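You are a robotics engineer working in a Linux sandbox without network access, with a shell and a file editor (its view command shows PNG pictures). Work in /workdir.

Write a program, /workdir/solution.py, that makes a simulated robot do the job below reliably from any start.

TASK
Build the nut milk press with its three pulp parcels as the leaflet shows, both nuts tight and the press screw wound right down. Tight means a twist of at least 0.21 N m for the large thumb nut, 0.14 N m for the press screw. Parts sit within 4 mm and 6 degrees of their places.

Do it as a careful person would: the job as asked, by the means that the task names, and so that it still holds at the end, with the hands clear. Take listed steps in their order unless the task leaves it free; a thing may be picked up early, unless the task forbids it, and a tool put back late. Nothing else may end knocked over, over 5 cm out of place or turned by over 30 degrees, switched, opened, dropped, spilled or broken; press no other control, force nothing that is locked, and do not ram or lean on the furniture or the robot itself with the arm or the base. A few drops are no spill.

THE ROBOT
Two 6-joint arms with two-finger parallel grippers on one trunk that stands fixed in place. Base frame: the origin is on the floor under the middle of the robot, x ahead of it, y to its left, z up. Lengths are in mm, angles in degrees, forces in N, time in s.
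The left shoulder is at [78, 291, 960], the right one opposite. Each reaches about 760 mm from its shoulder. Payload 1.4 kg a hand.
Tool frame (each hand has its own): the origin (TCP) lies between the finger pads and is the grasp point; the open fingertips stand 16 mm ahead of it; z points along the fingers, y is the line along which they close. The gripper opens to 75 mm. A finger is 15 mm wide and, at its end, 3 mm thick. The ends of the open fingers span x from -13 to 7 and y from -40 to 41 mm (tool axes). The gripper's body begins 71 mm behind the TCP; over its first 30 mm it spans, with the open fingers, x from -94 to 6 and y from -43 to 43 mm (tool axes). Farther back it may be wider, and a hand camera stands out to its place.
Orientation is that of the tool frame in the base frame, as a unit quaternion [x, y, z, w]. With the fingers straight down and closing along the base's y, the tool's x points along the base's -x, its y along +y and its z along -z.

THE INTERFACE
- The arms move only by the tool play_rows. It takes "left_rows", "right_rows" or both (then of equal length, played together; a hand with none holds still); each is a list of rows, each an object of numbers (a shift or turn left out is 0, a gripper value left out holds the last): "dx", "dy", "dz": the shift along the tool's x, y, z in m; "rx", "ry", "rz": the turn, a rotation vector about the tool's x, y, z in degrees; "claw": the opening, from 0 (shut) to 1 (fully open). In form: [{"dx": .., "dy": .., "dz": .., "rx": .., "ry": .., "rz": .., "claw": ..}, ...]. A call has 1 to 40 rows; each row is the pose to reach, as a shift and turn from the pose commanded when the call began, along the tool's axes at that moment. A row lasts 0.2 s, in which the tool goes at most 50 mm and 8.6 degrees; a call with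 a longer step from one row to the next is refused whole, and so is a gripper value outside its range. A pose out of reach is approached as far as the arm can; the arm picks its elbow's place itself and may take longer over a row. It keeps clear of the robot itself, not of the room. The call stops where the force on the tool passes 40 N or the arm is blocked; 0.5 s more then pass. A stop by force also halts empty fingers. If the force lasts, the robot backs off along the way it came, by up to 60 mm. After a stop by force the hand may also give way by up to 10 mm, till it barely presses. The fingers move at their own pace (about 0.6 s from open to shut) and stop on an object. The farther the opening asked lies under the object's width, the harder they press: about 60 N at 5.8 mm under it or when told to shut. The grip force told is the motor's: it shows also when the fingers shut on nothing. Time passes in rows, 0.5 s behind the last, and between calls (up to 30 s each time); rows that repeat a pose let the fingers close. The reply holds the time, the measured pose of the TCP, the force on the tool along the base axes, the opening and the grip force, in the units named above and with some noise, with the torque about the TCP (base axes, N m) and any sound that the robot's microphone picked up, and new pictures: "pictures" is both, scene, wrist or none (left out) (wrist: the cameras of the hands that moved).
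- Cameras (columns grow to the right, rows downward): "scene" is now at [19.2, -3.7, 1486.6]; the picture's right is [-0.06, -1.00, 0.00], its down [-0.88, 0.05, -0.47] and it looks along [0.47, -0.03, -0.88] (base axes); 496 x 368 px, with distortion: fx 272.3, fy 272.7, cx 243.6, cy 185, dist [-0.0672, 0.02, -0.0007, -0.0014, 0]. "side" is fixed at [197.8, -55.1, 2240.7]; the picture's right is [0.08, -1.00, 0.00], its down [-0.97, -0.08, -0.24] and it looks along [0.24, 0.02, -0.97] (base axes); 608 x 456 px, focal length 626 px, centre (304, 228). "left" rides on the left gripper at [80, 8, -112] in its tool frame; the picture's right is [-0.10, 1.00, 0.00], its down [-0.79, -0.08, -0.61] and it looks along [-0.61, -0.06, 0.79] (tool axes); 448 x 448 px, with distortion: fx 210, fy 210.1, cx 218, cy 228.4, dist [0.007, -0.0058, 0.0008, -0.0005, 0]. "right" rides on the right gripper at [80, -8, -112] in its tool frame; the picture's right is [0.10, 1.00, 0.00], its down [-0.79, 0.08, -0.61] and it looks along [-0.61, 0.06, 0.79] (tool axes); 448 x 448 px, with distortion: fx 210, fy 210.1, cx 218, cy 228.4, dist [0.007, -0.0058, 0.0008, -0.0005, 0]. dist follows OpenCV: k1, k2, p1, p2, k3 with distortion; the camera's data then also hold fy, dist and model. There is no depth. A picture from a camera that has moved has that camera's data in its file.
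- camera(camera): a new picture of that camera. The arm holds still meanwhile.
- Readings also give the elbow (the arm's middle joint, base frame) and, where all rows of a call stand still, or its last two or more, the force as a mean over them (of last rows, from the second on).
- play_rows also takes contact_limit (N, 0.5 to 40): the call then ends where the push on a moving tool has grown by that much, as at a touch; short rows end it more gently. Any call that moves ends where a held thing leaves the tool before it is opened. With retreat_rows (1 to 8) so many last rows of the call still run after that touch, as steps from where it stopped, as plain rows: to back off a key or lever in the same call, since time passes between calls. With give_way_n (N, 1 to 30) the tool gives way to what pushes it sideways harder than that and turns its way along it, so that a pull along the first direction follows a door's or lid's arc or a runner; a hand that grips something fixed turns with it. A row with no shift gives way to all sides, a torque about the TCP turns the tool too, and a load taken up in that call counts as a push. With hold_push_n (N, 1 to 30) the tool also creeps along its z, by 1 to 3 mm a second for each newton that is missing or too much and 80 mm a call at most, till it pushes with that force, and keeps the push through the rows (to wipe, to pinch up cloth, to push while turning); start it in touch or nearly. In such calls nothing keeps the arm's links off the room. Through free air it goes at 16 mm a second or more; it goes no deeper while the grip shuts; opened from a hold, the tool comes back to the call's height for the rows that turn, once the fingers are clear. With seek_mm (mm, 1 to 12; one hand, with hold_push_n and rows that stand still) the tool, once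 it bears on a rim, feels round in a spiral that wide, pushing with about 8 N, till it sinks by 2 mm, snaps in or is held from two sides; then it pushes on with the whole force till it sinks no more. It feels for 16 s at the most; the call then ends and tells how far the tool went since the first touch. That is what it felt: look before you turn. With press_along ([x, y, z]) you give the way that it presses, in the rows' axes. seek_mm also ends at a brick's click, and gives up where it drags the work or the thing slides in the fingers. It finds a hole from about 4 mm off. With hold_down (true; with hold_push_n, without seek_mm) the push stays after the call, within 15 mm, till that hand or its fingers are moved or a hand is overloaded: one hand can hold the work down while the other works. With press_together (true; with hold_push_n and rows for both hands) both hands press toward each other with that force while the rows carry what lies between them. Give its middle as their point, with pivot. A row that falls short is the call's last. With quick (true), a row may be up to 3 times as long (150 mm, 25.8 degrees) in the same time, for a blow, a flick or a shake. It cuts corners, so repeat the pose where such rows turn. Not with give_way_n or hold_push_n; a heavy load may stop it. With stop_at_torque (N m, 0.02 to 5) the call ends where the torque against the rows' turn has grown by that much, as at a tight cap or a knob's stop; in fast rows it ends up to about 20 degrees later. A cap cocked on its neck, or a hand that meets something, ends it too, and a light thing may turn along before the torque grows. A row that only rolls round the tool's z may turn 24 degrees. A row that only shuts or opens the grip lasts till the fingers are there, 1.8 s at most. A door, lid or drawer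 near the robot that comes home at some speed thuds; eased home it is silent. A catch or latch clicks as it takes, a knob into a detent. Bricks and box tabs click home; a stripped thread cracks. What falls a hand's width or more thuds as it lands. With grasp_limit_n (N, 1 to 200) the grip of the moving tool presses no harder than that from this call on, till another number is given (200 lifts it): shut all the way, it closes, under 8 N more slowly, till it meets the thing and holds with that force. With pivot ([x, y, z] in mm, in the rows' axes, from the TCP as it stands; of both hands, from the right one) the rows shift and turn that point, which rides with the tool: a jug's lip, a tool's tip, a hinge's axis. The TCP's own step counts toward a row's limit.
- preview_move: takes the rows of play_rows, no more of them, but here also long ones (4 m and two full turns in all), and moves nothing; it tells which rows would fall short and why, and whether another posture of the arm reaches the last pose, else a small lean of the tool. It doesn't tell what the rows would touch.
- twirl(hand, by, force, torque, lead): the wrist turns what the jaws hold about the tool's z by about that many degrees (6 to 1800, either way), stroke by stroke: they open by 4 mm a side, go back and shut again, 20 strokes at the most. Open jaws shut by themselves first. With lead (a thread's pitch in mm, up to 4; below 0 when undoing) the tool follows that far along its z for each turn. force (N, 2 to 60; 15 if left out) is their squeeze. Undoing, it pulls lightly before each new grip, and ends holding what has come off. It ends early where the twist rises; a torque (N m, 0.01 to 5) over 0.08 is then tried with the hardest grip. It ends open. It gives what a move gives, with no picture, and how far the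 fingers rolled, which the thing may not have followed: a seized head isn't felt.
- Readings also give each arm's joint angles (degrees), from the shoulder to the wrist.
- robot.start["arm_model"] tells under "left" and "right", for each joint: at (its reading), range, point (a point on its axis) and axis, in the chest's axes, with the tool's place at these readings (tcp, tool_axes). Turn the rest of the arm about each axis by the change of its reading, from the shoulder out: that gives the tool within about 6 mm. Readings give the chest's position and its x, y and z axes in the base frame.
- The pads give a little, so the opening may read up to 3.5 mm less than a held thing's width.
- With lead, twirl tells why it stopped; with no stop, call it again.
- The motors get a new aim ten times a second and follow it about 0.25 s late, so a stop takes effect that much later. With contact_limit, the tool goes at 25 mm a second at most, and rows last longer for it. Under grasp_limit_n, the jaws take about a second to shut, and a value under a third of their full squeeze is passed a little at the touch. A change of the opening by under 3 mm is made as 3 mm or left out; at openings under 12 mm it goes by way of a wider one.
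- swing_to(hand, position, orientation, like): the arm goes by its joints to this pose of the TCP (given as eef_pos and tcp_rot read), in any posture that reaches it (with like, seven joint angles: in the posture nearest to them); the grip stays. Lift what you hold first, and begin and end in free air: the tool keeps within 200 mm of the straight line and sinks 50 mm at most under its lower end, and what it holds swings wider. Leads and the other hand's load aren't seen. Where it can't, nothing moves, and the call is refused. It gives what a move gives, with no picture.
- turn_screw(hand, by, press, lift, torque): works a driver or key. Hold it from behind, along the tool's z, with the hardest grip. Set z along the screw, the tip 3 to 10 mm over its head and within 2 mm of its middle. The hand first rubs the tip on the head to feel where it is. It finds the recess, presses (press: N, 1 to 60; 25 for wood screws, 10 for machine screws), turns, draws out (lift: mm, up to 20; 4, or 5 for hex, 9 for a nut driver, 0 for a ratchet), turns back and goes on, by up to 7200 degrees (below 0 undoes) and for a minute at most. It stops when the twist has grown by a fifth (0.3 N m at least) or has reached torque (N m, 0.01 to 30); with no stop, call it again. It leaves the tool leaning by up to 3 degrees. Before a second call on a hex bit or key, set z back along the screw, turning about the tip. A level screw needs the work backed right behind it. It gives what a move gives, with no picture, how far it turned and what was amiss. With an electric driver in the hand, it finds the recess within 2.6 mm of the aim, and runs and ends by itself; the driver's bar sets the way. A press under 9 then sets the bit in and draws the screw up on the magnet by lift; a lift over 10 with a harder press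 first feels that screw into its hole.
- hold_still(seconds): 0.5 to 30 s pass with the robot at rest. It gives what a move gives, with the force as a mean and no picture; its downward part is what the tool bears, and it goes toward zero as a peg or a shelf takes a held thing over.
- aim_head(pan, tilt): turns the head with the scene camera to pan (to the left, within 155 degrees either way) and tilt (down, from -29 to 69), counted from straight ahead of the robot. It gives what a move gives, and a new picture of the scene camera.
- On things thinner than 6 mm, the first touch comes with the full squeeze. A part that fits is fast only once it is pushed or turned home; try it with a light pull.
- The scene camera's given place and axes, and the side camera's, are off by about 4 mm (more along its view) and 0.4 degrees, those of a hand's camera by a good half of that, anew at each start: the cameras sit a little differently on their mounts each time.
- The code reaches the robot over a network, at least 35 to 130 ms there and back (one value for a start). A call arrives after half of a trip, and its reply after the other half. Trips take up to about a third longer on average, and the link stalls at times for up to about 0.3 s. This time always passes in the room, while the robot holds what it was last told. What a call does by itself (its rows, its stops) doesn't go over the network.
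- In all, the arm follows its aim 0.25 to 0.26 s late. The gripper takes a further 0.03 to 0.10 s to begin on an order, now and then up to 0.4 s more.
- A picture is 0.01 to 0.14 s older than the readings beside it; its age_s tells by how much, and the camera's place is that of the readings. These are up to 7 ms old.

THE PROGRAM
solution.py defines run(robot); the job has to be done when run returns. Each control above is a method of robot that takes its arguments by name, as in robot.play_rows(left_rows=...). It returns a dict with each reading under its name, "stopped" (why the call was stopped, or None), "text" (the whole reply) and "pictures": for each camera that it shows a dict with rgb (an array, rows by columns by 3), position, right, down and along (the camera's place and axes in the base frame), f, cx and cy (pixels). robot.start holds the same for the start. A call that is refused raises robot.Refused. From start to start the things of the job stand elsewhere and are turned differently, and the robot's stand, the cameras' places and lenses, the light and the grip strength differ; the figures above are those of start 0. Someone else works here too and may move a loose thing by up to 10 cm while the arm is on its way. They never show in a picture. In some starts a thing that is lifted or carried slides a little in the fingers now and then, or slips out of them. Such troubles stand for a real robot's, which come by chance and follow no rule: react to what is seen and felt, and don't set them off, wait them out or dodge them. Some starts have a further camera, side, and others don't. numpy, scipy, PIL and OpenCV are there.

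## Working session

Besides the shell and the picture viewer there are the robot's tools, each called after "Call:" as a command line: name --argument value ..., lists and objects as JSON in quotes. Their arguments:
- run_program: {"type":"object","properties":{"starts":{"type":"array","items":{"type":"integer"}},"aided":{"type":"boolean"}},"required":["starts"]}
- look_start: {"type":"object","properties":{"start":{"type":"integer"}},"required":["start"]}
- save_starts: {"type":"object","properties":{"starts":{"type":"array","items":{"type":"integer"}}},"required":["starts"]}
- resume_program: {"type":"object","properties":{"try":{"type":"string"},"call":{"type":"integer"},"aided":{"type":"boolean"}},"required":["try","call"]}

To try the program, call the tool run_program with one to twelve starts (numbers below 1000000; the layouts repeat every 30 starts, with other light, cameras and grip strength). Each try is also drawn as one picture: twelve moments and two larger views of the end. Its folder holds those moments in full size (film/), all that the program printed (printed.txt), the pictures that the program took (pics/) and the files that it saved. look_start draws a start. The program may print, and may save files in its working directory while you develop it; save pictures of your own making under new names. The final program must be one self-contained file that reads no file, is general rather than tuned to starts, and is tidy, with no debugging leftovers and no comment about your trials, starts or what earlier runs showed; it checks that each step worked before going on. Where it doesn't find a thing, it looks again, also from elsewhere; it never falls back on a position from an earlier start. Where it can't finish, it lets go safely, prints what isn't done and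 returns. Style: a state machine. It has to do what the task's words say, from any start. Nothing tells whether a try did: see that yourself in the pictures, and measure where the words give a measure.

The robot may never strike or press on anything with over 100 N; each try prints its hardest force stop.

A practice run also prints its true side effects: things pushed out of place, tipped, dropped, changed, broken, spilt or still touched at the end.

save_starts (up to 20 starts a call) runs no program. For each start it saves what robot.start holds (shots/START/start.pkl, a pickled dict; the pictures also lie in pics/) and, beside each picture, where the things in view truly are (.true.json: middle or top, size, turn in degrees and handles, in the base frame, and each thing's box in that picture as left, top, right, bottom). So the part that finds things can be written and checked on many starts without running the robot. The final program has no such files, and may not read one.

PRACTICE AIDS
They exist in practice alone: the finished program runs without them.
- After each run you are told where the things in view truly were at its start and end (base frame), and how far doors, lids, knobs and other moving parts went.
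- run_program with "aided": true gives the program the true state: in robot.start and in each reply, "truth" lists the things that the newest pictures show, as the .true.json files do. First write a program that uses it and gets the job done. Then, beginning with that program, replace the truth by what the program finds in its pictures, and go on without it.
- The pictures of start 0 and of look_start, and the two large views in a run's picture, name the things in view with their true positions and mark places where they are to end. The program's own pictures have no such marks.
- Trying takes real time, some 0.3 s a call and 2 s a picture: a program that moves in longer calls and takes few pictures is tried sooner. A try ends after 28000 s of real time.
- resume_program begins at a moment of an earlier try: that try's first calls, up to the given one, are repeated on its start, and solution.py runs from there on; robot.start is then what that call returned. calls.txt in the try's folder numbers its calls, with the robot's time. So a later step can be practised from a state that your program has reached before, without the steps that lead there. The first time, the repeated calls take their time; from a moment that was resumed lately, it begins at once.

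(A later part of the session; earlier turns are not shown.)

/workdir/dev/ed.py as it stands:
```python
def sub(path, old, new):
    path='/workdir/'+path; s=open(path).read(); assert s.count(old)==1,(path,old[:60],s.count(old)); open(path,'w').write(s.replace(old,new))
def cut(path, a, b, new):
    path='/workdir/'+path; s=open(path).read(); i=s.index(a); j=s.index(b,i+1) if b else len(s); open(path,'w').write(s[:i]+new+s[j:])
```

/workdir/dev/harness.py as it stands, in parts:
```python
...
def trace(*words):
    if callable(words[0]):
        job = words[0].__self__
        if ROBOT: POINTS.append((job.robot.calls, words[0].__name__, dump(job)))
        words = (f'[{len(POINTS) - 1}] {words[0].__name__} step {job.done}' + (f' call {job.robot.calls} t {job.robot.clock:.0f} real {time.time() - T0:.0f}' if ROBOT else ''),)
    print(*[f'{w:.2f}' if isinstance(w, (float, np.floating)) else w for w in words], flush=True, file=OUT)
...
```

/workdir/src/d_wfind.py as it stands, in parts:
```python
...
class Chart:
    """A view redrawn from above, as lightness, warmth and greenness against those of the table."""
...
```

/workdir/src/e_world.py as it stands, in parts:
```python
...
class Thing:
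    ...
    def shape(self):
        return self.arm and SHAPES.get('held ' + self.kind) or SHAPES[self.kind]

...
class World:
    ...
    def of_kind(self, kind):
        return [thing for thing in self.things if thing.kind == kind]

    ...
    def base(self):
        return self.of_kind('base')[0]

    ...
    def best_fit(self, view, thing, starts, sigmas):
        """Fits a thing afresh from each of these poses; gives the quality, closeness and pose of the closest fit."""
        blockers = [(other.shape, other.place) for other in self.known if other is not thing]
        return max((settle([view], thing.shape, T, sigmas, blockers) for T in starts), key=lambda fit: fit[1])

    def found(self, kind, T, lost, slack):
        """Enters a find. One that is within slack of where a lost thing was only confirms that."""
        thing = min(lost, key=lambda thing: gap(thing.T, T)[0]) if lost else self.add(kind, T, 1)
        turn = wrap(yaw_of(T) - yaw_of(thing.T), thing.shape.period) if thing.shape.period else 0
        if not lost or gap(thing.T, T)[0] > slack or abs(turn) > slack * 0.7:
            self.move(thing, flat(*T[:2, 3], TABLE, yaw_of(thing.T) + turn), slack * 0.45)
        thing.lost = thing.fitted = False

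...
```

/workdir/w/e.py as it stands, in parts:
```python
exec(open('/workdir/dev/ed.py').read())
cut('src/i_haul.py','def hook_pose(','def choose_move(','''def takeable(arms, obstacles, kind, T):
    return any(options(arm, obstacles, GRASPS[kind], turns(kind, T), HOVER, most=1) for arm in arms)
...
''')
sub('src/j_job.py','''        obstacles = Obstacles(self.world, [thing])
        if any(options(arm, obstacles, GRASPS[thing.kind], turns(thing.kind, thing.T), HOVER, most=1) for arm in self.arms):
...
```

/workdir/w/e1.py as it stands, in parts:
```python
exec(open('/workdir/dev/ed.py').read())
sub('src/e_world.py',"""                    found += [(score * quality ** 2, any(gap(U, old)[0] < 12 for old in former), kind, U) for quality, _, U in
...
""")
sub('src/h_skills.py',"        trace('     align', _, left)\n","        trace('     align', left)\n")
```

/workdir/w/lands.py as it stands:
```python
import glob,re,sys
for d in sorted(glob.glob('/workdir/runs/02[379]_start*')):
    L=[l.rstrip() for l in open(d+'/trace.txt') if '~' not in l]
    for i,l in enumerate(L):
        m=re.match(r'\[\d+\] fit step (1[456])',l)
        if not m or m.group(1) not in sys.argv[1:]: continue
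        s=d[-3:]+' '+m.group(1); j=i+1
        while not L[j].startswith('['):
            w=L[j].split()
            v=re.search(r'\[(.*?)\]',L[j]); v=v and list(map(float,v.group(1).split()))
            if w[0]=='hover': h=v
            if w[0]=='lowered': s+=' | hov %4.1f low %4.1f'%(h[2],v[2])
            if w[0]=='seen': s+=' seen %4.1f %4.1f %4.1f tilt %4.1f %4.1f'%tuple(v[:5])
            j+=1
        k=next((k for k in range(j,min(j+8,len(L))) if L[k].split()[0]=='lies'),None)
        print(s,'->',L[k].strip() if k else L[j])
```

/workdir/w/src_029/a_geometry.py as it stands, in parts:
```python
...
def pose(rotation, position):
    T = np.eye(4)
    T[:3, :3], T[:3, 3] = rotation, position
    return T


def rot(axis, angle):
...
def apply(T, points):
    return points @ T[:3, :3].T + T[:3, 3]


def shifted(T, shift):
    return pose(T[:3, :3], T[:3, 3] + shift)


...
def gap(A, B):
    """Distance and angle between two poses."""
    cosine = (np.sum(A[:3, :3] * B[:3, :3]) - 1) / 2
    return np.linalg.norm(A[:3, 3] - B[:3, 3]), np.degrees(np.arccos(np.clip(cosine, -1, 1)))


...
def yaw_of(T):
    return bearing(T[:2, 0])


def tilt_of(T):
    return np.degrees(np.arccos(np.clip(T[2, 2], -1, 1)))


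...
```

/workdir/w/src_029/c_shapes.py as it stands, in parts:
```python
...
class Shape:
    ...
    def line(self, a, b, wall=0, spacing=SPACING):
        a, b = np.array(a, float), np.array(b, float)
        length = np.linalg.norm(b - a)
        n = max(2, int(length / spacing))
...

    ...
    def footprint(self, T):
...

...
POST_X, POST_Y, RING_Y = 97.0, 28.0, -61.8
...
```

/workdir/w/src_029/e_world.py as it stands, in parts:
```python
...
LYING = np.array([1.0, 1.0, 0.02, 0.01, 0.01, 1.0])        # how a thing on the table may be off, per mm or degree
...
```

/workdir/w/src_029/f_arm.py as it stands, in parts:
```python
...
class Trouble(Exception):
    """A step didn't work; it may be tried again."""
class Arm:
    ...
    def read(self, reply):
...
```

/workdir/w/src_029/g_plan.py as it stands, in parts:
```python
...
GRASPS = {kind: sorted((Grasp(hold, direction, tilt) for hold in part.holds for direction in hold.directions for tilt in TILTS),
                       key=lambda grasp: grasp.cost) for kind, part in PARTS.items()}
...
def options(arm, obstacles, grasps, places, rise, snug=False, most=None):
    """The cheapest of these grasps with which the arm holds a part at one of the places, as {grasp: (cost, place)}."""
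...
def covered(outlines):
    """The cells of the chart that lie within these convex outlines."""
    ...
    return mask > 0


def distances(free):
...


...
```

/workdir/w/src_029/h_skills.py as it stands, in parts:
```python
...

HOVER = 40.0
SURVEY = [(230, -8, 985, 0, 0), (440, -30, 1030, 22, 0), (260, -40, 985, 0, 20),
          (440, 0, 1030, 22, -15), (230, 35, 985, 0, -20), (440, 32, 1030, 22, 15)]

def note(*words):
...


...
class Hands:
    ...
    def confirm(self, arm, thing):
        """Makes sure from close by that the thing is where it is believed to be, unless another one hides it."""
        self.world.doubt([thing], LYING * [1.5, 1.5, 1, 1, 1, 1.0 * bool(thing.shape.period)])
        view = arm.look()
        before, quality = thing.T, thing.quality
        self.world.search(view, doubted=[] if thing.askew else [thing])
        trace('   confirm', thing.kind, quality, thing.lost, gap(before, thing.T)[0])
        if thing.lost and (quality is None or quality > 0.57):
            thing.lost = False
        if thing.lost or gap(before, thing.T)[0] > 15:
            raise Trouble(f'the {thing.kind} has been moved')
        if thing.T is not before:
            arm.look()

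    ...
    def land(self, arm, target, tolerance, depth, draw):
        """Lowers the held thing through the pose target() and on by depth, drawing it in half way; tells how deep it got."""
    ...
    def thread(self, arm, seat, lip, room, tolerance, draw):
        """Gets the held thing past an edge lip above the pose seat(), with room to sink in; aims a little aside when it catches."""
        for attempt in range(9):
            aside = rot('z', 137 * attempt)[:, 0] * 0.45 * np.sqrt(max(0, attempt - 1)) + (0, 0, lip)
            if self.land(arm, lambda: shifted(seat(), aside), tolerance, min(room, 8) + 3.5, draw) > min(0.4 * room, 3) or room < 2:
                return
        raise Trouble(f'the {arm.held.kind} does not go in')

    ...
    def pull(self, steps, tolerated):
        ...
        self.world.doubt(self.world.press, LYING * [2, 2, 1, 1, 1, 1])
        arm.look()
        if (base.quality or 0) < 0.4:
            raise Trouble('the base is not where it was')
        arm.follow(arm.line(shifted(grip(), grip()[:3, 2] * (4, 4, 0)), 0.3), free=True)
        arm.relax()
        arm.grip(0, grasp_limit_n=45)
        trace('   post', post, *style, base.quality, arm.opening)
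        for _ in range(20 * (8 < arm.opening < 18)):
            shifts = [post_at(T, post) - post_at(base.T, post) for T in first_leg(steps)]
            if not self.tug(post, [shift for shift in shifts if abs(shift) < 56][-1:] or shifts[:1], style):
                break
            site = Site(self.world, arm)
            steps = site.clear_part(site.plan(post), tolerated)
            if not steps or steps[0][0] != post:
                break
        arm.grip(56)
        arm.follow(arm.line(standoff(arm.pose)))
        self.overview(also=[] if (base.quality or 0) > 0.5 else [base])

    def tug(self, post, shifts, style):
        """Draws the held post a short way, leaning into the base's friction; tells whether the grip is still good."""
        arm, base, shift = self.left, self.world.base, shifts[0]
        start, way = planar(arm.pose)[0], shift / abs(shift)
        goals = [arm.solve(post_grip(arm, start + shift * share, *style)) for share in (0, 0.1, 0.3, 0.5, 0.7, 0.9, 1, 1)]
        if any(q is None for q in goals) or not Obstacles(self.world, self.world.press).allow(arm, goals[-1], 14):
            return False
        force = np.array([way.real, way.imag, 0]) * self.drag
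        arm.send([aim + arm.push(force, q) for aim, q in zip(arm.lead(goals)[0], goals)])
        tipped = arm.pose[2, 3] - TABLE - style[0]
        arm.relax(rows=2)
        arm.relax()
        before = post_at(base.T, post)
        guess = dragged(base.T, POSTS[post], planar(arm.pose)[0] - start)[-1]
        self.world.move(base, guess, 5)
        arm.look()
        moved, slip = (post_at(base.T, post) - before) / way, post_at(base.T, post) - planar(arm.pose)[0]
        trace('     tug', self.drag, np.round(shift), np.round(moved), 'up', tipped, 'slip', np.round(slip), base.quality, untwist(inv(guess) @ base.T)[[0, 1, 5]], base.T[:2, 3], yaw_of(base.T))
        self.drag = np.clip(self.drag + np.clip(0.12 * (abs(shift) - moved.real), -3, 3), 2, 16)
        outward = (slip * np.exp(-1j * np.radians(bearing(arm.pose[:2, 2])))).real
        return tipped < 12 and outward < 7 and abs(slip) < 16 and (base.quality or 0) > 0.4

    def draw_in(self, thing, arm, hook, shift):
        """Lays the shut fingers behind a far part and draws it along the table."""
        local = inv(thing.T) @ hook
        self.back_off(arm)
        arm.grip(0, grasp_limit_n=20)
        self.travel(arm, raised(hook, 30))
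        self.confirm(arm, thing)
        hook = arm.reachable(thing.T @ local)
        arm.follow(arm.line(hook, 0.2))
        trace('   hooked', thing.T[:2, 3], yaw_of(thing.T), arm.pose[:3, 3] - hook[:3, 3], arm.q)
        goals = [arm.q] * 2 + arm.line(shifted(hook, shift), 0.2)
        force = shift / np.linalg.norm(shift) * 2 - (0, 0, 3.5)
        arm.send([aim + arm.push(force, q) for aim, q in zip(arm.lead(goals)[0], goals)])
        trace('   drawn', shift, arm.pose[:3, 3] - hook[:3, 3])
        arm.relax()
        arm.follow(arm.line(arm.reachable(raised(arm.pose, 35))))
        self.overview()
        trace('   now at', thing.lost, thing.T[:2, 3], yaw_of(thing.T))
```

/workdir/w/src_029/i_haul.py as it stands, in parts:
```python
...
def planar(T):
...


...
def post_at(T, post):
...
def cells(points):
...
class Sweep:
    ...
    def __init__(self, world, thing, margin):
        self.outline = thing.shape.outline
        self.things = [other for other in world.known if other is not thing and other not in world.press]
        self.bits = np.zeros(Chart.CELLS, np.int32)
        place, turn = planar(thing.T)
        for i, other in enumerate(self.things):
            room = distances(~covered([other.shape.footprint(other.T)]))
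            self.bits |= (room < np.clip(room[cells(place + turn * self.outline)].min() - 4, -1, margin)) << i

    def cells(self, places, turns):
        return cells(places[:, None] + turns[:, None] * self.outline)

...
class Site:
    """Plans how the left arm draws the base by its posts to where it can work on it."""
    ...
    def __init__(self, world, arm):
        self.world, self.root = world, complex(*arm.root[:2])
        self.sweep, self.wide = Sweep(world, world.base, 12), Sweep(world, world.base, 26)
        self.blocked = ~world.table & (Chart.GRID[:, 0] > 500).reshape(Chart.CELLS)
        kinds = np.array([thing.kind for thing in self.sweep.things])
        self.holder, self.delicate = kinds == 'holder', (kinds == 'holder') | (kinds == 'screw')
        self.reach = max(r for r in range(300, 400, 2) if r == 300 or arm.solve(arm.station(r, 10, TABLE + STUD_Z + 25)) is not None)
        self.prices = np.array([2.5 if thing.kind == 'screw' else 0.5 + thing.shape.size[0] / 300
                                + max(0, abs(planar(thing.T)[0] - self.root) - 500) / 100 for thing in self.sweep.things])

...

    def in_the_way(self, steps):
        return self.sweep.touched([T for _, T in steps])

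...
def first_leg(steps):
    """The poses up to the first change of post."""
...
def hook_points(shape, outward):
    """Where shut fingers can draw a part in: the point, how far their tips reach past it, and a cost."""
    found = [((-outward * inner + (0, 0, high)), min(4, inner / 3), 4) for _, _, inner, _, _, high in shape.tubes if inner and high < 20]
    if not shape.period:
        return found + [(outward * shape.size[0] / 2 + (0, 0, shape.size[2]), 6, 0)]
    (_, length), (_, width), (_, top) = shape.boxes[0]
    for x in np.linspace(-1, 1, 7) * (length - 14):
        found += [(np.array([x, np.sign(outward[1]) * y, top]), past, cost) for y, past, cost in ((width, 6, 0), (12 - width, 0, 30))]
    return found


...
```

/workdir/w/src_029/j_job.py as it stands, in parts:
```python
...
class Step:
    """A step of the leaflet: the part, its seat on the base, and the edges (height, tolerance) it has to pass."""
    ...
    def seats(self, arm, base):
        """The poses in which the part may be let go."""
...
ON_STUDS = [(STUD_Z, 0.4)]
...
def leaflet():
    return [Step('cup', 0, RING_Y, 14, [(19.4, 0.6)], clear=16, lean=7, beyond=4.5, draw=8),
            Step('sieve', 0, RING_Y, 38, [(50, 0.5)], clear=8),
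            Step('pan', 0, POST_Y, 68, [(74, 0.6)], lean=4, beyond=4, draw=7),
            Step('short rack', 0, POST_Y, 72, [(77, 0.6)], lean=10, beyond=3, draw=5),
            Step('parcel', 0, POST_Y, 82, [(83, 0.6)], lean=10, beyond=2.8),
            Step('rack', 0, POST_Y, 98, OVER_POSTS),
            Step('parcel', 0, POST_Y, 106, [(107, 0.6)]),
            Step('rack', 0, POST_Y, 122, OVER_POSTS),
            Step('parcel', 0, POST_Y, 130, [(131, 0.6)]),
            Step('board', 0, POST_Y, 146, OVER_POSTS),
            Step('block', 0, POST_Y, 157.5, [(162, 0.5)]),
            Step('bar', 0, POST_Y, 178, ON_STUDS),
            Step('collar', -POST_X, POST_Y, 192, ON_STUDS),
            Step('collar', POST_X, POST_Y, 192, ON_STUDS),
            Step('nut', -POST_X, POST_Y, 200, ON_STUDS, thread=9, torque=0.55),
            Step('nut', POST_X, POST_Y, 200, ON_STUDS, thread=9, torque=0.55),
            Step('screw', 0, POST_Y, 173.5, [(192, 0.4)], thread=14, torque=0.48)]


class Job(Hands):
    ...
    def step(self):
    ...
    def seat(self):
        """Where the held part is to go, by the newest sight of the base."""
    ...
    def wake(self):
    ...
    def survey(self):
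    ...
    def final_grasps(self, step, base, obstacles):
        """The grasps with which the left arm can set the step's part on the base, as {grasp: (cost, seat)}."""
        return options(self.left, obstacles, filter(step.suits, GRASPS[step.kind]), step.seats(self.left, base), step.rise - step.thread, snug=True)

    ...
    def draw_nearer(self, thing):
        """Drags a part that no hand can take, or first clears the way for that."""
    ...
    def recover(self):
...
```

```bash
cd /workdir; export OMP_NUM_THREADS=1 OPENBLAS_NUM_THREADS=1; cat > /tmp/e3.py <<'EOF'
exec(open('/workdir/dev/ed.py').read())
# signed distances in the sweep
cut('src/i_haul.py',"        self.bits = np.zeros(Chart.CELLS, np.int32)","    def cells(self, places, turns):",'''        self.bits, self.gaps = np.zeros(Chart.CELLS, np.int32), np.zeros(len(self.things))
        place, turn = planar(thing.T)
        for i, other in enumerate(self.things):
            inside = covered([other.shape.footprint(other.T)])
            room = distances(~inside) - distances(inside)
            self.gaps[i] = room[cells(place + turn * self.outline)].min()
            self.bits |= (room < min(self.gaps[i] - 5.5 + self.gaps[i].clip(4, 10) / 6, margin)) << i

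''')
sub('src/i_haul.py',"self.gaps[i] - 5.5 + self.gaps[i].clip(4, 10) / 6","self.gaps[i] - 4")
sub('src/i_haul.py',"np.array([2.5 if thing.kind == 'screw'","np.array([7 if thing.kind == 'screw'")
sub('src/i_haul.py','''    def in_the_way(self, steps):''','''    def next_shift(self, steps):
        """The first tug along these steps. Tugs go astray, so they are short near the screw and its holder."""
        post, longest = steps[0][0], np.clip(0.7 * self.sweep.gaps[self.delicate].min(initial=80), 20, 56)
        shifts = [post_at(T, post) - post_at(self.world.base.T, post) for T in first_leg(steps)]
        shift = ([shift for shift in shifts if abs(shift) < 56] or shifts[:1])[-1]
        return shift * min(1, longest / abs(shift))

    def in_the_way(self, steps):''')
sub('src/h_skills.py','''        for _ in range(20 * (8 < arm.opening < 18)):
            shifts = [post_at(T, post) - post_at(base.T, post) for T in first_leg(steps)]
            if not self.tug(post, [shift for shift in shifts if abs(shift) < 56][-1:] or shifts[:1], style):
                break
''','''        site = Site(self.world, arm)
        for _ in range(30 * (8 < arm.opening < 18)):
            if not self.tug(post, site.next_shift(steps), style):
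                break
''')
sub('src/h_skills.py','def tug(self, post, shifts, style):','def tug(self, post, shift, style):')
sub('src/h_skills.py','arm, base, shift = self.left, self.world.base, shifts[0]','arm, base = self.left, self.world.base')
# confirm
sub('src/h_skills.py','''        if thing.lost and (quality is None or quality > 0.57):
            thing.lost = False
''','''        if thing.lost and quality is not None:
            match, _, T = self.world.best_fit(view, thing, [thing.T], LYING * [5, 5, 0.5, 1, 1, 3])
            trace('   refit', match, gap(before, T)[0])
            if match > max(0.7, quality + 0.03):
                self.world.found(thing.kind, T, [thing], 4)
        thing.lost &= quality is not None and quality < 0.57
''')
# thread
cut('src/h_skills.py',"        for attempt in range(9):","        raise Trouble(f'the {arm.held.kind} does not go in')",'''        small = arm.held.kind in SMALL
        for attempt in range(12 if small else 9):
            spread = 0.7 * np.sqrt(attempt) if small else 0.45 * np.sqrt(max(0, attempt - 1))
            needed = min(0.75 * room, 4.2) - 0.1 * attempt if small else min(0.4 * room, 3)
            aside = rot('z', 137 * attempt)[:, 0] * spread + (0, 0, lip)
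            if self.land(arm, lambda: shifted(seat(), aside), tolerance, min(room, 8) + 3.5, draw) > needed or room < 2:
                return
''')
sub('src/h_skills.py',"HOVER = 40.0\n","HOVER = 40.0\nSMALL = ('collar', 'nut', 'screw')      # these would fall off if let go on top of their stud or hole\n")
sub('src/j_job.py',"thread=9, torque=0.55),\n            Step('nut', POST_X, POST_Y, 200, ON_STUDS, thread=9,","thread=7, torque=0.55),\n            Step('nut', POST_X, POST_Y, 200, ON_STUDS, thread=7,")
sub('src/j_job.py',"thread=14,","thread=12,")
sub('src/j_job.py',"        return options(self.left, obstacles, filter(step.suits, GRASPS[step.kind]), step.seats(self.left, base), step.rise - step.thread, snug=True)",
"        grasps, rise = filter(step.suits, GRASPS[step.kind]), 21 if step.thread else step.rise\n        return options(self.left, obstacles, grasps, step.seats(self.left, base), rise, snug=True)")
EOF
python /tmp/e3.py; grep -v "~" runs/029_start139/trace.txt | grep -n -A60 "^\[29\]" | cut -c1-200; python w/lands.py 12 13 2>&1 | tail -20 | cut -c1-300
```

```text
189:[29] fetch step 3 call 382 t 529 real 815
190-   fetch short rack best 32.04 plan None
191-   confirm short rack 0.82 True 0.00
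192-   hooked [ 784.9 -225.6] 84.83 [ 1.2 -1.2  7. ] [  8.2  77.8  47.    6.1  -6.1 -85.9]
193-Trouble: the right arm was stopped: stopped in row 8 (right hand): the force on the tool passed its limit at 40 N (the readings are from after the stop); the commanded pose is now the measured one
194-[30] recover step 3 call 391 t 554 real 839
195-[31] search step 3 call 398 t 567 real 857
196-   missing []
197-[32] fetch step 3 call 398 t 567 real 857
198-   fetch short rack best 32.04 plan None
199-   confirm short rack 0.84 False 0.00
200-   hooked [ 783.9 -226.1] 84.26 [2.4 1.3 8.3] [  9.8  78.5  45.4   6.7  -6.2 -85.8]
201-   drawn [-84.8  -5.1   0. ] [-87.9  -8.2  -8. ]
202-   now at False [ 783.9 -226.1] 84.26
203-[33] fetch step 3 call 410 t 601 real 896
204-   fetch short rack best 32.04 plan None
205-   confirm short rack 0.85 False 0.00
206-   hooked [ 783.6 -226.4] 84.06 [-0.1  0.3  3.5] [  9.7  78.2  47.    5.8  -6.1 -86.1]
207-Trouble: the right arm was stopped: stopped in row 9 (right hand): the force on the tool passed its limit at 40 N (the readings are from after the stop); the commanded pose is now the measured one
208-[34] recover step 3 call 417 t 623 real 918
209-[35] search step 3 call 424 t 636 real 933
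210-   missing []
211-[36] fetch step 3 call 424 t 636 real 933
212-   fetch short rack best 32.04 plan None
213-   confirm short rack 0.84 False 0.00
214-   hooked [ 781.7 -227.1] 83.12 [ 1.2 -1.8  2.9] [  9.6  77.9  47.7   5.4  -6.6 -85.5]
215-   drawn [-84.8  -5.1   0. ] [-87.8 -10.5  -8. ]
216-   now at False [ 781.7 -227.1] 83.12
217-[37] fetch step 3 call 436 t 670 real 969
218-   fetch short rack best 32.04 plan None
219-   confirm short rack 0.84 False 0.00
220-   hooked [ 782.2 -226.7] 82.32 [1.  0.7 3.4] [  8.4  76.   49.5   7.8  -6.4 -85.4]
221-Trouble: the right arm was stopped: stopped in row 9 (right hand): the force on the tool passed its limit at 40 N (the readings are from after the stop); the commanded pose is now the measured one
222-[38] recover step 3 call 443 t 691 real 989
223-[39] search step 3 call 450 t 704 real 1004
224-   missing []
225-[40] fetch step 3 call 450 t 704 real 1004
226-   fetch short rack best 32.04 plan None
227-   confirm short rack 0.82 False 0.00
228-   hooked [ 778.6 -226.7] 81.15 [ 2.3 -3.8  4.3] [  8.5  76.3  49.3   8.1  -7.8 -84.1]
229-Trouble: the right arm was stopped: stopped in row 9 (right hand): the force on the tool passed its limit at 40 N (the readings are from after the stop); the commanded pose is now the measured one
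230-[41] recover step 3 call 457 t 725 real 1026
231-[42] search step 3 call 464 t 738 real 1042
232-   missing []
233-[43] fetch step 3 call 464 t 738 real 1042
234-   fetch short rack best 32.04 plan None
235-   confirm short rack 0.81 False 0.00
236-   hooked [ 776.4 -227.2] 81.12 [2.8 0.5 5. ] [ 15.   80.3  45.2   2.4  -6.9 -86.2]
237-   drawn [-118.6  -18.2    0. ] [-116.5  -21.3    1.8]
238-   now at False [ 669.4 -245.3] 98.15
239-[44] fetch step 3 call 476 t 773 real 1079
240-   fetch short rack best 32.04 plan None
241-   confirm short rack 0.85 False 0.00
242-   hooked [ 668.1 -245.5] 98.19 [1.7 0.6 2.8] [  7.   74.2  44.6  30.   -4.8 -85.5]
243-   drawn [-85.   -1.2   0. ] [-83.6  -6.1  -3.5]
244-   now at False [ 590.4 -248.1] 86.11
245-[45] fetch step 3 call 488 t 806 real 1115
246-   fetch short rack best 32.04 plan None
247-   shift short rack right 63.85 tilt 38 15 0 [ 590.4 -248.1] 86.11 [438.  98.] 45.00
248-   confirm short rack 0.85 False 0.00
249-     trim [2.] 1.97
```

```bash
cd /workdir; grep -h -B1 -A3 "hooked" runs/02[0-9]_start*/trace.txt | grep -v "~" | grep -E "hooked|drawn|now at|confirm|Trouble" | cut -c1-150 | head -150
```

```text
   confirm short rack 0.79 False 0.00
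   hooked [ 686.8 -257. ] 87.95 [2.1 2.4 7.3] [  5.   75.9  45.8  21.2  -6.2 -82. ]
   drawn [-120.     1.3    0. ] [-120.4   -1.9   -1.5]
   now at False [ 567.2 -260.4] 87.56
   confirm board 0.82 False 0.00
   hooked [705.6 372.5] 84.81 [2.3 0.  6.4] [  4.4  74.4  45.3  20.8  -2.5 -84.3]
   drawn [-85.   -0.5   0. ] [-85.2  -4.2  -1.2]
   now at False [632.8 366.9] 72.77
   confirm board 0.85 True 0.00
   hooked [634.4 370.6] 73.19 [ 0.2 -1.2  1.1] [  1.3  54.7  83.1   9.5  -2.4 -83.3]
   drawn [-119.8    7.6    0. ] [-121.6    4.8   -0.7]
   now at False [559.2 363. ] 43.92
   confirm board 0.77 False 0.00
   hooked [559.  363.3] 43.87 [0.8 0.6 1.8] [  8.2  41.6 109.6  -4.3  -2.9 -82.4]
   drawn [-119.9   -4.8    0. ] [-118.6   -7.3    1.6]
   now at False [451.8 355.4] 33.68
   confirm short rack 0.79 False 0.00
   hooked [ 758.6 -275.6] 156.52 [ 2.1 -0.   4.5] [ 11.2  75.5  48.3  15.4  -5.  -87.1]
   drawn [-84.5  -9.    0. ] [-80.6 -11.2   3.6]
   now at False [ 685.7 -280.3] 160.82
   confirm short rack 0.80 False 0.00
   hooked [ 671.8 -196.7] 86.03 [-1.2  1.1  1.9] [  9.7  69.5  53.1  25.8  -3.2 -88.1]
   drawn [-119.6   -9.9    0. ] [-116.8  -11.9    1.9]
   now at False [ 554. -208.] 84.60
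   confirm board 0.80 True 0.00
   hooked [764.6 490. ] 84.04 [-0.6  4.4  3.7] [ 19.9  77.4  48.    1.4  -2.2 -90.2]
   drawn [-48.3 -13.1   0. ] [-47.2 -13.3  -1.6]
   now at False [717.8 469.1] 85.23
   confirm board 0.82 False 0.00
   hooked [719.3 473.6] 84.69 [3.3 1.1 7.5] [ 19.5  73.8  43.8  24.7  -2.1 -88.7]
   drawn [-48.4 -12.4   0. ] [-45.3 -12.9  -0.7]
   now at False [673.6 455.3] 83.93
   confirm board 0.84 True 0.00
   hooked [674.9 460.3] 84.03 [1.6 0.9 5.5] [ 10.   69.5  52.3  25.1  -1.8 -89.1]
   drawn [-49.8  -4.7   0. ] [-47.6  -5.2  -0.4]
   now at False [644.7 451. ] 72.60
   confirm short rack 0.83 False 0.00
   hooked [ 779.  -210.7] 85.26 [ 1.4 -0.2  3.9] [  9.5  78.3  48.3   2.7  -5.4 -86.9]
   drawn [-84.7  -6.9   0. ] [-82.9  -9.5   2.2]
   now at False [ 700.3 -219.1] 82.08
   confirm short rack 0.80 False 0.00
   hooked [ 702.9 -221. ] 82.95 [1.4 1.3 3.1] [  7.1  75.   46.9  19.7  -4.  -87.4]
   drawn [-81.   25.7   0. ] [-78.5  24.5   0.5]
   now at False [ 622.9 -198.5] 81.71
   confirm short rack 0.80 True 0.00
   hooked [ 623.8 -200.8] 82.17 [1.  1.8 1.8] [ 10.2  59.8  73.4  16.8  -4.4 -85.8]
   drawn [-60.4 -59.8   0. ] [-58.1 -60.2   0. ]
   now at False [ 573.6 -255. ] 67.71
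   confirm board 0.82 True 0.00
   hooked [689.6 359.4] 71.76 [3.1 0.3 4.4] [  0.1  68.7  54.5  24.3  -0.6 -85. ]
   drawn [-119.7    8.5    0. ] [-121.     6.9   -1.9]
   now at False [609.4 350.4] 44.34
   confirm board 0.84 True 0.00
   hooked [666.8 371.8] 78.70 [ 2.  -2.3  6.4] [  1.2  70.5  50.5  29.1  -2.5 -85.3]
   drawn [-119.8    6.1    0. ] [-122.2    4.2   -2.2]
   now at False [586.8 366.4] 50.01
   confirm short rack 0.77 False 0.00
   hooked [ 710.4 -298.9] 83.89 [0.8 0.6 3. ] [ -0.8  77.6  46.9  10.1  -2.  -84.7]
   drawn [-119.6    9.2    0. ] [-120.1    6.1   -1.5]
   now at False [ 590.7 -289.3] 82.39
   confirm short rack 0.78 False 0.00
   hooked [ 592.  -293.1] 82.75 [1.3 0.5 1.7] [ -0.7  56.5  80.4  14.7  -0.2 -84.8]
   drawn [-115.6  -32.3    0. ] [-118.9  -32.7   -2.7]
   now at False [ 492.1 -316.4] 58.61
   confirm rack 0.70 True 0.00
   hooked [597.9 395.2] 89.70 [-0.5  0.   3.5] [ 24.   58.3  74.8  11.6  -3.6 -82.1]
   drawn [-113.5  -38.9    0. ] [-113.8  -39.9   -0.2]
   now at False [492.9 352.4] 92.10
   confirm board 0.84 True 0.00
   hooked [754.5 408.4] 51.33 [ 1.2 -0.7  3.3] [  5.2  69.7  53.7  17.   -3.1 -83.8]
   drawn [-50.   -1.1   0. ] [-46.1  -1.6   0.2]
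   now at False [714.8 399.1] 44.96
   confirm short rack 0.82 True 0.00
   hooked [ 708.4 -275.3] 60.92 [0.9 0.3 0.8] [  0.   75.6  43.5  27.1  -0.5 -88. ]
   drawn [-46.   19.5   0. ] [-42.   17.3   0.5]
   now at False [ 668.5 -258.7] 59.83
   confirm short rack 0.84 True 0.00
   hooked [ 666.6 -260.1] 59.38 [ 0.1 -0.5  1.9] [  1.4  64.8  63.3  22.1  -0.5 -87.6]
   drawn [-113.8  -38.1    0. ] [-110.4  -39.2    2.1]
   now at False [ 561.3 -297.1] 58.76
   confirm board 0.80 True 0.00
   hooked [648.7 405.3] 90.18 [0.5 1.  1.5] [  3.   67.9  57.   25.3   0.5 -80.4]
   drawn [-50.   -0.6   0. ] [-48.4  -2.   -1.6]
   now at False [621.1 401.9] 76.88
   confirm board 0.69 True 0.00
   hooked [621.1 404.7] 76.55 [-0.3 -1.9  1.4] [ 14.6  64.9  62.9  22.7   0.3 -79.8]
   drawn [-48.9 -10.5   0. ] [-44.2 -12.4   1.2]
   now at False [578.  389.6] 76.67
   confirm short rack 0.83 False 0.00
   hooked [ 741.4 -217.1] 49.53 [3.3 0.4 7.3] [  5.8  74.7  48.   15.8  -2.2 -85.1]
   drawn [-119.9   -4.6    0. ] [-117.6   -7.7    1.2]
   now at False [ 623.4 -221.4] 49.65
   confirm board 0.83 True 0.00
   hooked [677.  470.1] 89.73 [0.2 3.2 2.9] [  8.9  74.   46.8  24.    1.5 -87.7]
   drawn [-84.5  -9.6   0. ] [-85.3 -11.8  -1.4]
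   now at False [624.7 457.6] 69.61
   confirm rack 0.86 True 0.00
   hooked [623.6 581.2] 93.82 [0.  2.  4.4] [ 22.2  67.3  58.   22.5  -2.7 -83.3]
   drawn [-47.8 -14.8   0. ] [-45.4 -15.1   0.7]
   now at False [591.9 568. ] 86.75
   confirm board 0.84 True 0.00
   hooked [735.2 459.5] 95.71 [-0.2  0.9  3.4] [ 12.2  79.8  48.1  -4.2  -3.9 -85.3]
   drawn [-84.2 -11.7   0. ] [-84.3 -15.8   0.5]
   now at False [670.7 448. ] 78.43
   confirm board 0.82 True 0.00
   hooked [669.1 448.7] 78.45 [-0.4 -3.   0.9] [ 11.7  67.7  57.   23.5  -2.8 -83.9]
   drawn [-49.6  -6.2   0. ] [-47.  -10.8  -0.2]
   now at False [629.  441.1] 73.87
   confirm short rack 0.85 False 0.00
   hooked [ 722.2 -256.9] -89.96 [1.3 1.2 5. ] [  5.6  76.6  48.3   7.   -3.1 -87.4]
   drawn [-120.    -1.5    0. ] [-119.6   -5.6   -0.5]
   now at False [ 606.  -264.8] -90.32
   confirm short rack 0.85 False 0.00
   hooked [ 604.  -260.1] -90.50 [ 1.9 -1.7  4.6] [  3.7  55.8  81.1  11.2  -2.5 -86.4]
   drawn [-50.    1.3   0. ] [-49.4  -3.4   0.7]
   now at False [ 561.1 -264.2] -97.79
   confirm board 0.85 True 0.00
   hooked [668.5 468.1] 95.06 [ 1.9 -1.7  5.3] [  9.8  73.1  46.1  27.1  -1.4 -82.6]
   drawn [-84.5  -9.4   0. ] [-85.2 -12.7  -2.5]
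   now at False [620.7 468.7] 71.26
   confirm board 0.82 False 0.00
   hooked [601.2 430. ] 87.02 [0.5 1.2 1.2] [ 10.1  57.8  77.3  15.6   0.2 -87.4]
   drawn [-119.3  -13.3    0. ] [-117.5  -12.6    0.8]
   now at False [494.5 414.6] 76.33
   confirm board 0.81 False 0.00
   hooked [753.7 156.2] 91.10 [-1.2 -1.2  0.7] [-15.6  75.1  49.1  10.6   0.5  89.4]
   drawn [-105.6  -57.     0. ] [-105.   -54.5   -0. ]
   now at False [653.6 108.9] 97.80
   confirm board 0.75 False 0.00
   hooked [649.4 108.9] 97.52 [0.6 0.  2.2] [ -9.4  69.2  54.1  24.5  -4.6 -83.4]
   drawn [-48.5  12.2   0. ] [-47.8   9.3   1. ]
   now at False [603.5 117.2] 97.31
   confirm short rack 0.86 False 0.00
   hooked [708.7  25.4] 16.74 [1.7 2.  4.2] [ 34.4  74.6  47.6  14.2  -3.2 -85.2]
   drawn [-104.2  -59.4    0. ] [-99.1 -59.6   3.1]
   now at False [617.9 -33.2] 20.10
   confirm board 0.76 True 0.00
   hooked [665.1 311.8] 93.13 [ 1.  -1.7  3.5] [  8.   68.8  54.2  25.   -1.2 -84.2]
   drawn [-119.7   -8.6    0. ] [-119.8  -11.    -0.6]
   now at False [548.8 300.8] 93.52
   confirm collar 0.85 False 0.00
   hooked [ 771.9 -211.6] 0.00 [ 1.2 -0.2  4. ] [ 10.8  85.4  44.3  -7.6  -2.8 -85.7]
   drawn [-119.1  -14.7    0. ] [-121.4  -17.3   -7.6]
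   now at False [ 771.9 -211.6] 0.00
   confirm collar 0.85 False 0.00
   hooked [ 770.2 -211.8] 0.00 [ 1.5 -0.7  3.4] [ 10.8  83.5  48.8 -10.1  -2.7 -85.1]
   drawn [-119.1  -14.8    0. ] [-119.7  -17.3   -5.9]
   now at False [ 770.2 -211.8] 0.00
   confirm collar 0.84 False 0.00
   hooked [ 767.4 -212. ] 0.00 [2.1 0.9 4.6] [ 10.9  81.1  50.2  -5.2  -2.2 -84.7]
```

```bash
cd /workdir; export OMP_NUM_THREADS=1 OPENBLAS_NUM_THREADS=1; grep -A2 "hooked" runs/02[6-9]_start*/trace.txt | grep -v "~" | grep -E "hooked|now at" | cut -c6-150 | awk '/hooked/{h=$0} /now at/{print substr(h,1,12), substr(h,index(h,"hooked")), "->", substr($0,index($0,"now at")+7)}' | tail -50; python w/lands.py 12 13 2>&1 | tail -8 | cut -c1-300
```

```text
027_start127 hooked [708.6 353.8] 76.98 [-0.7  0.5  0.6] [ -0.4  74.2  48.8  21.1  -2.1 -86.5] -> False [655.6 355.7] 58.64
027_start128 hooked [583.9 327.5] 91.26 [-0.2 -0.3  1.3] [ 17.5  55.5  82.9  13.5  -2.8 -83.9] -> False [524.1 295.2] 126.95
027_start129 hooked [599.6 468.5] 90.26 [1.9 0.8 2.9] [ 17.7  61.1  70.9  20.   -3.3 -91.2] -> False [492.8 446.2] 84.86
027_start132 hooked [613.7 459.3] 80.67 [1.7 1.4 5.2] [ 16.3  59.7  72.9  16.8  -1.2 -82.4] -> False [510.4 436. ] 62.90
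027_start134 hooked [ 701.3 -266.3] 61.00 [0.5 0.6 2.2] [  1.9  74.7  43.2  32.   -1.3 -88.9] -> False [ 585.1 -265.9] 60.22
027_start135 hooked [701.4 372. ] 84.31 [-1.4  2.8  1.1] [  7.3  74.3  47.3  18.   -2.2 -84.6] -> False [624.5 362.9] 78.27
027_start135 hooked [624.4 363.5] 78.90 [ 2.  -0.1  0.8] [  0.6  56.3  80.2  10.8  -2.2 -84.2] -> False [551.9 360.9] 48.16
027_start135 hooked [551.8 360.9] 48.20 [2.5 0.8 3.1] [  7.6  42.  109.   -4.   -2.7 -82.9] -> False [440.6 353.4] 37.74
027_start135 hooked [ 748.8 -274.8] 156.00 [ 1.6 -0.4  5. ] [ 11.   77.   43.6  20.5  -4.3 -87.3] -> False [ 711.5 -278.8] 158.91
027_start137 hooked [589.4 475.2] 97.05 [ 1.1 -1.3  3.8] [ 32.   62.7  66.6  17.8  -2.2 -86.6] -> False [539.  429.2] 128.42
029_start138 hooked [768.9 489.4] 84.00 [0.3 6.6 6. ] [ 20.6  77.5  49.5  -2.4  -3.  -90.3] -> False [727.6 469.8] 84.13
029_start138 hooked [726.3 471.7] 84.33 [ 2.3 -0.9  4.6] [ 19.4  71.3  50.8  18.3  -2.4 -89.3] -> False [687.  451.3] 85.08
029_start138 hooked [684.7 452.9] 85.52 [-0.8  0.3  1.6] [  9.1  71.3  49.4  26.7  -1.5 -89.3] -> False [660.7 448.9] 74.01
029_start138 hooked [658.6 450.3] 74.44 [0.7 1.6 1.5] [  9.6  59.3  74.   13.6  -1.6 -89. ] -> False [588.6 398.2] 54.99
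029_start140 hooked [ 706.6 -276. ] 64.16 [2.4 0.7 7.1] [  1.6  75.8  43.3  25.5  -4.  -87. ] -> False [ 587.7 -274.5] 62.75
029_start141 hooked [702.1 375.7] 71.36 [4.5 0.1 6.7] [ -0.2  68.   55.5  23.5   1.  -87.3] -> False [619.1 370.7] 46.32
029_start142 hooked [668.9 370.3] 78.38 [ 1.2 -0.3  2. ] [  1.3  71.2  49.8  29.6  -2.7 -84.3] -> False [588.7 362.6] 50.13
029_start142 hooked [ 711.2 -300.4] 84.15 [ 1.9 -0.9  4.7] [-8.  78.1 45.9 10.5  4.8 88.8] -> False [ 587.9 -284.9] 84.96
029_start142 hooked [ 587. -286.] 84.91 [0.9 1.5 1. ] [  0.1  56.2  80.8  14.9  -0.6 -84.5] -> False [ 547.1 -297. ] 77.13
029_start143 hooked [600.2 393.7] 89.78 [1.7 1.4 4.9] [ 24.1  59.1  74.   11.8  -3.5 -81.9] -> False [494.9 350.3] 92.76
029_start143 hooked [419.5 591. ] 19.11 [ 0.5 -0.3  1.8] [ 40.3  48.9  93.8   2.2  -3.7 -80.8] -> False [328.3 540.7] 10.91
029_start143 hooked [757.9 407.4] 51.68 [0.3 1.2 3.3] [  5.3  72.4  47.4  22.8  -3.1 -83.5] -> False [717.  400.9] 47.78
029_start143 hooked [741.3 262.4] 6.80 [ 1.3 -0.2  4.1] [  0.8  72.3  49.9  12.1  -3.7 -84. ] -> False [741.3 262.4] 6.80
029_start143 hooked [744.1 258.6] 7.13 [1.9 3.1 6. ] [ -0.3  75.2  44.2  13.2  -2.9 -83.2] -> False [744.1 258.6] 7.13
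029_start143 hooked [744.2 258.6] 7.10 [ -7.4   0.3 -10.3] [  0.5  74.2  48.8  13.2  -3.9 -83.6] -> False [744.2 258.6] 7.10
029_start143 hooked [746.7 257.5] 7.15 [0.2 0.7 4.2] [  0.3  75.8  43.4  13.   -3.8 -84.6] -> False [746.7 257.5] 7.15
029_start143 hooked [746.7 257.4] 7.15 [ 1.2 -0.2  2.5] [-8.2 76.6 41.6 17.3  2.  89.4] -> False [746.7 257.4] 7.15
029_start145 hooked [ 749.5 -216.2] 50.04 [ 1.7 -0.9  6.8] [  5.7  74.6  48.1  16.2  -2.  -85.2] -> False [ 634.1 -221.9] 49.07
029_start145 hooked [687.5 476.7] 91.15 [-0.7  1.6  1.4] [  9.   74.3  47.7  21.    1.8 -88.2] -> False [637.6 466.8] 71.39
029_start146 hooked [612.6 594.6] 93.90 [0.  2.7 3.5] [ 22.   66.8  59.   21.8  -1.7 -84.6] -> False [573.6 575.5] 91.79
029_start146 hooked [724.4 472.8] 96.21 [-1.  1.  2.] [ 14.7  80.2  47.2  -3.6  -3.1 -85.9] -> False [647.9 449.4] 89.56
029_start146 hooked [647.1 453.1] 89.70 [ 2.4 -4.2  5.2] [  7.8  66.8  58.   22.9  -2.  -85. ] -> False [621.9 448.9] 75.88
029_start148 hooked [657.2 355.3] 87.14 [ 0.2 -2.   0.7] [ 18.1  71.   50.   25.5  -2.5 -87.3] -> False [598.4 363. ] 118.13
029_start149 hooked [615.2 429.9] 86.76 [0.8 0.6 2.8] [ 22.2  66.   60.6  23.9   0.1 -86.4] -> False [512.7 391. ] 90.75
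```

```bash
cd /workdir; export OMP_NUM_THREADS=1 OPENBLAS_NUM_THREADS=1; cat > /tmp/e4.py <<'EOF'
exec(open('/workdir/dev/ed.py').read())
sub('src/i_haul.py',"""        found += [(np.array([x, np.sign(outward[1]) * y, top]), past, cost) for y, past, cost in ((width, 6, 0), (12 - width, 0, 30))]
""","""        found += [(np.array([x, np.sign(outward[1]) * y, top]), past, cost)
                  for y, past, cost in ((width, 6, 0), (width, 3, 12), (width - 16, 0, 24), (0, 0, 30), (12 - width, 0, 40))]
""")
sub('src/h_skills.py',"goals = [arm.q] * 2 + arm.line(shifted(hook, shift), 0.2)","goals = [arm.q] * 4 + arm.line(shifted(hook, shift), 0.2)")
sub('src/h_skills.py',"trace('   hooked', thing.T[:2, 3], yaw_of(thing.T), arm.pose[:3, 3] - hook[:3, 3], arm.q)","trace('   hooked', thing.T[:2, 3], yaw_of(thing.T), arm.pose[:3, 3] - hook[:3, 3], arm.q, 'tip', apply(local, np.array([-3, 0, 14.0])), 180 - tilt_of(hook))")
EOF
python /tmp/e4.py; cat > w/x_drag.py <<'EOF'
def main(job, state):
    job.wake(); job.survey()
    thing = job.world.of_kind('short rack')[0]
    for i in range(4):
        trace(job.fetch)
        try:
            if thing.T[0, 3] < 740 or not job.draw_nearer(thing): break
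        except Trouble as e:
            note('Trouble', e); job.recover()
    note('at', thing.T[:2, 3])
EOF
python dev/mk.py w/x_drag.py; python dev/lint.py | grep -v "undefined trace"
```

```text
unknown step tolist 1076
unused: ['Job', 'wake']
```

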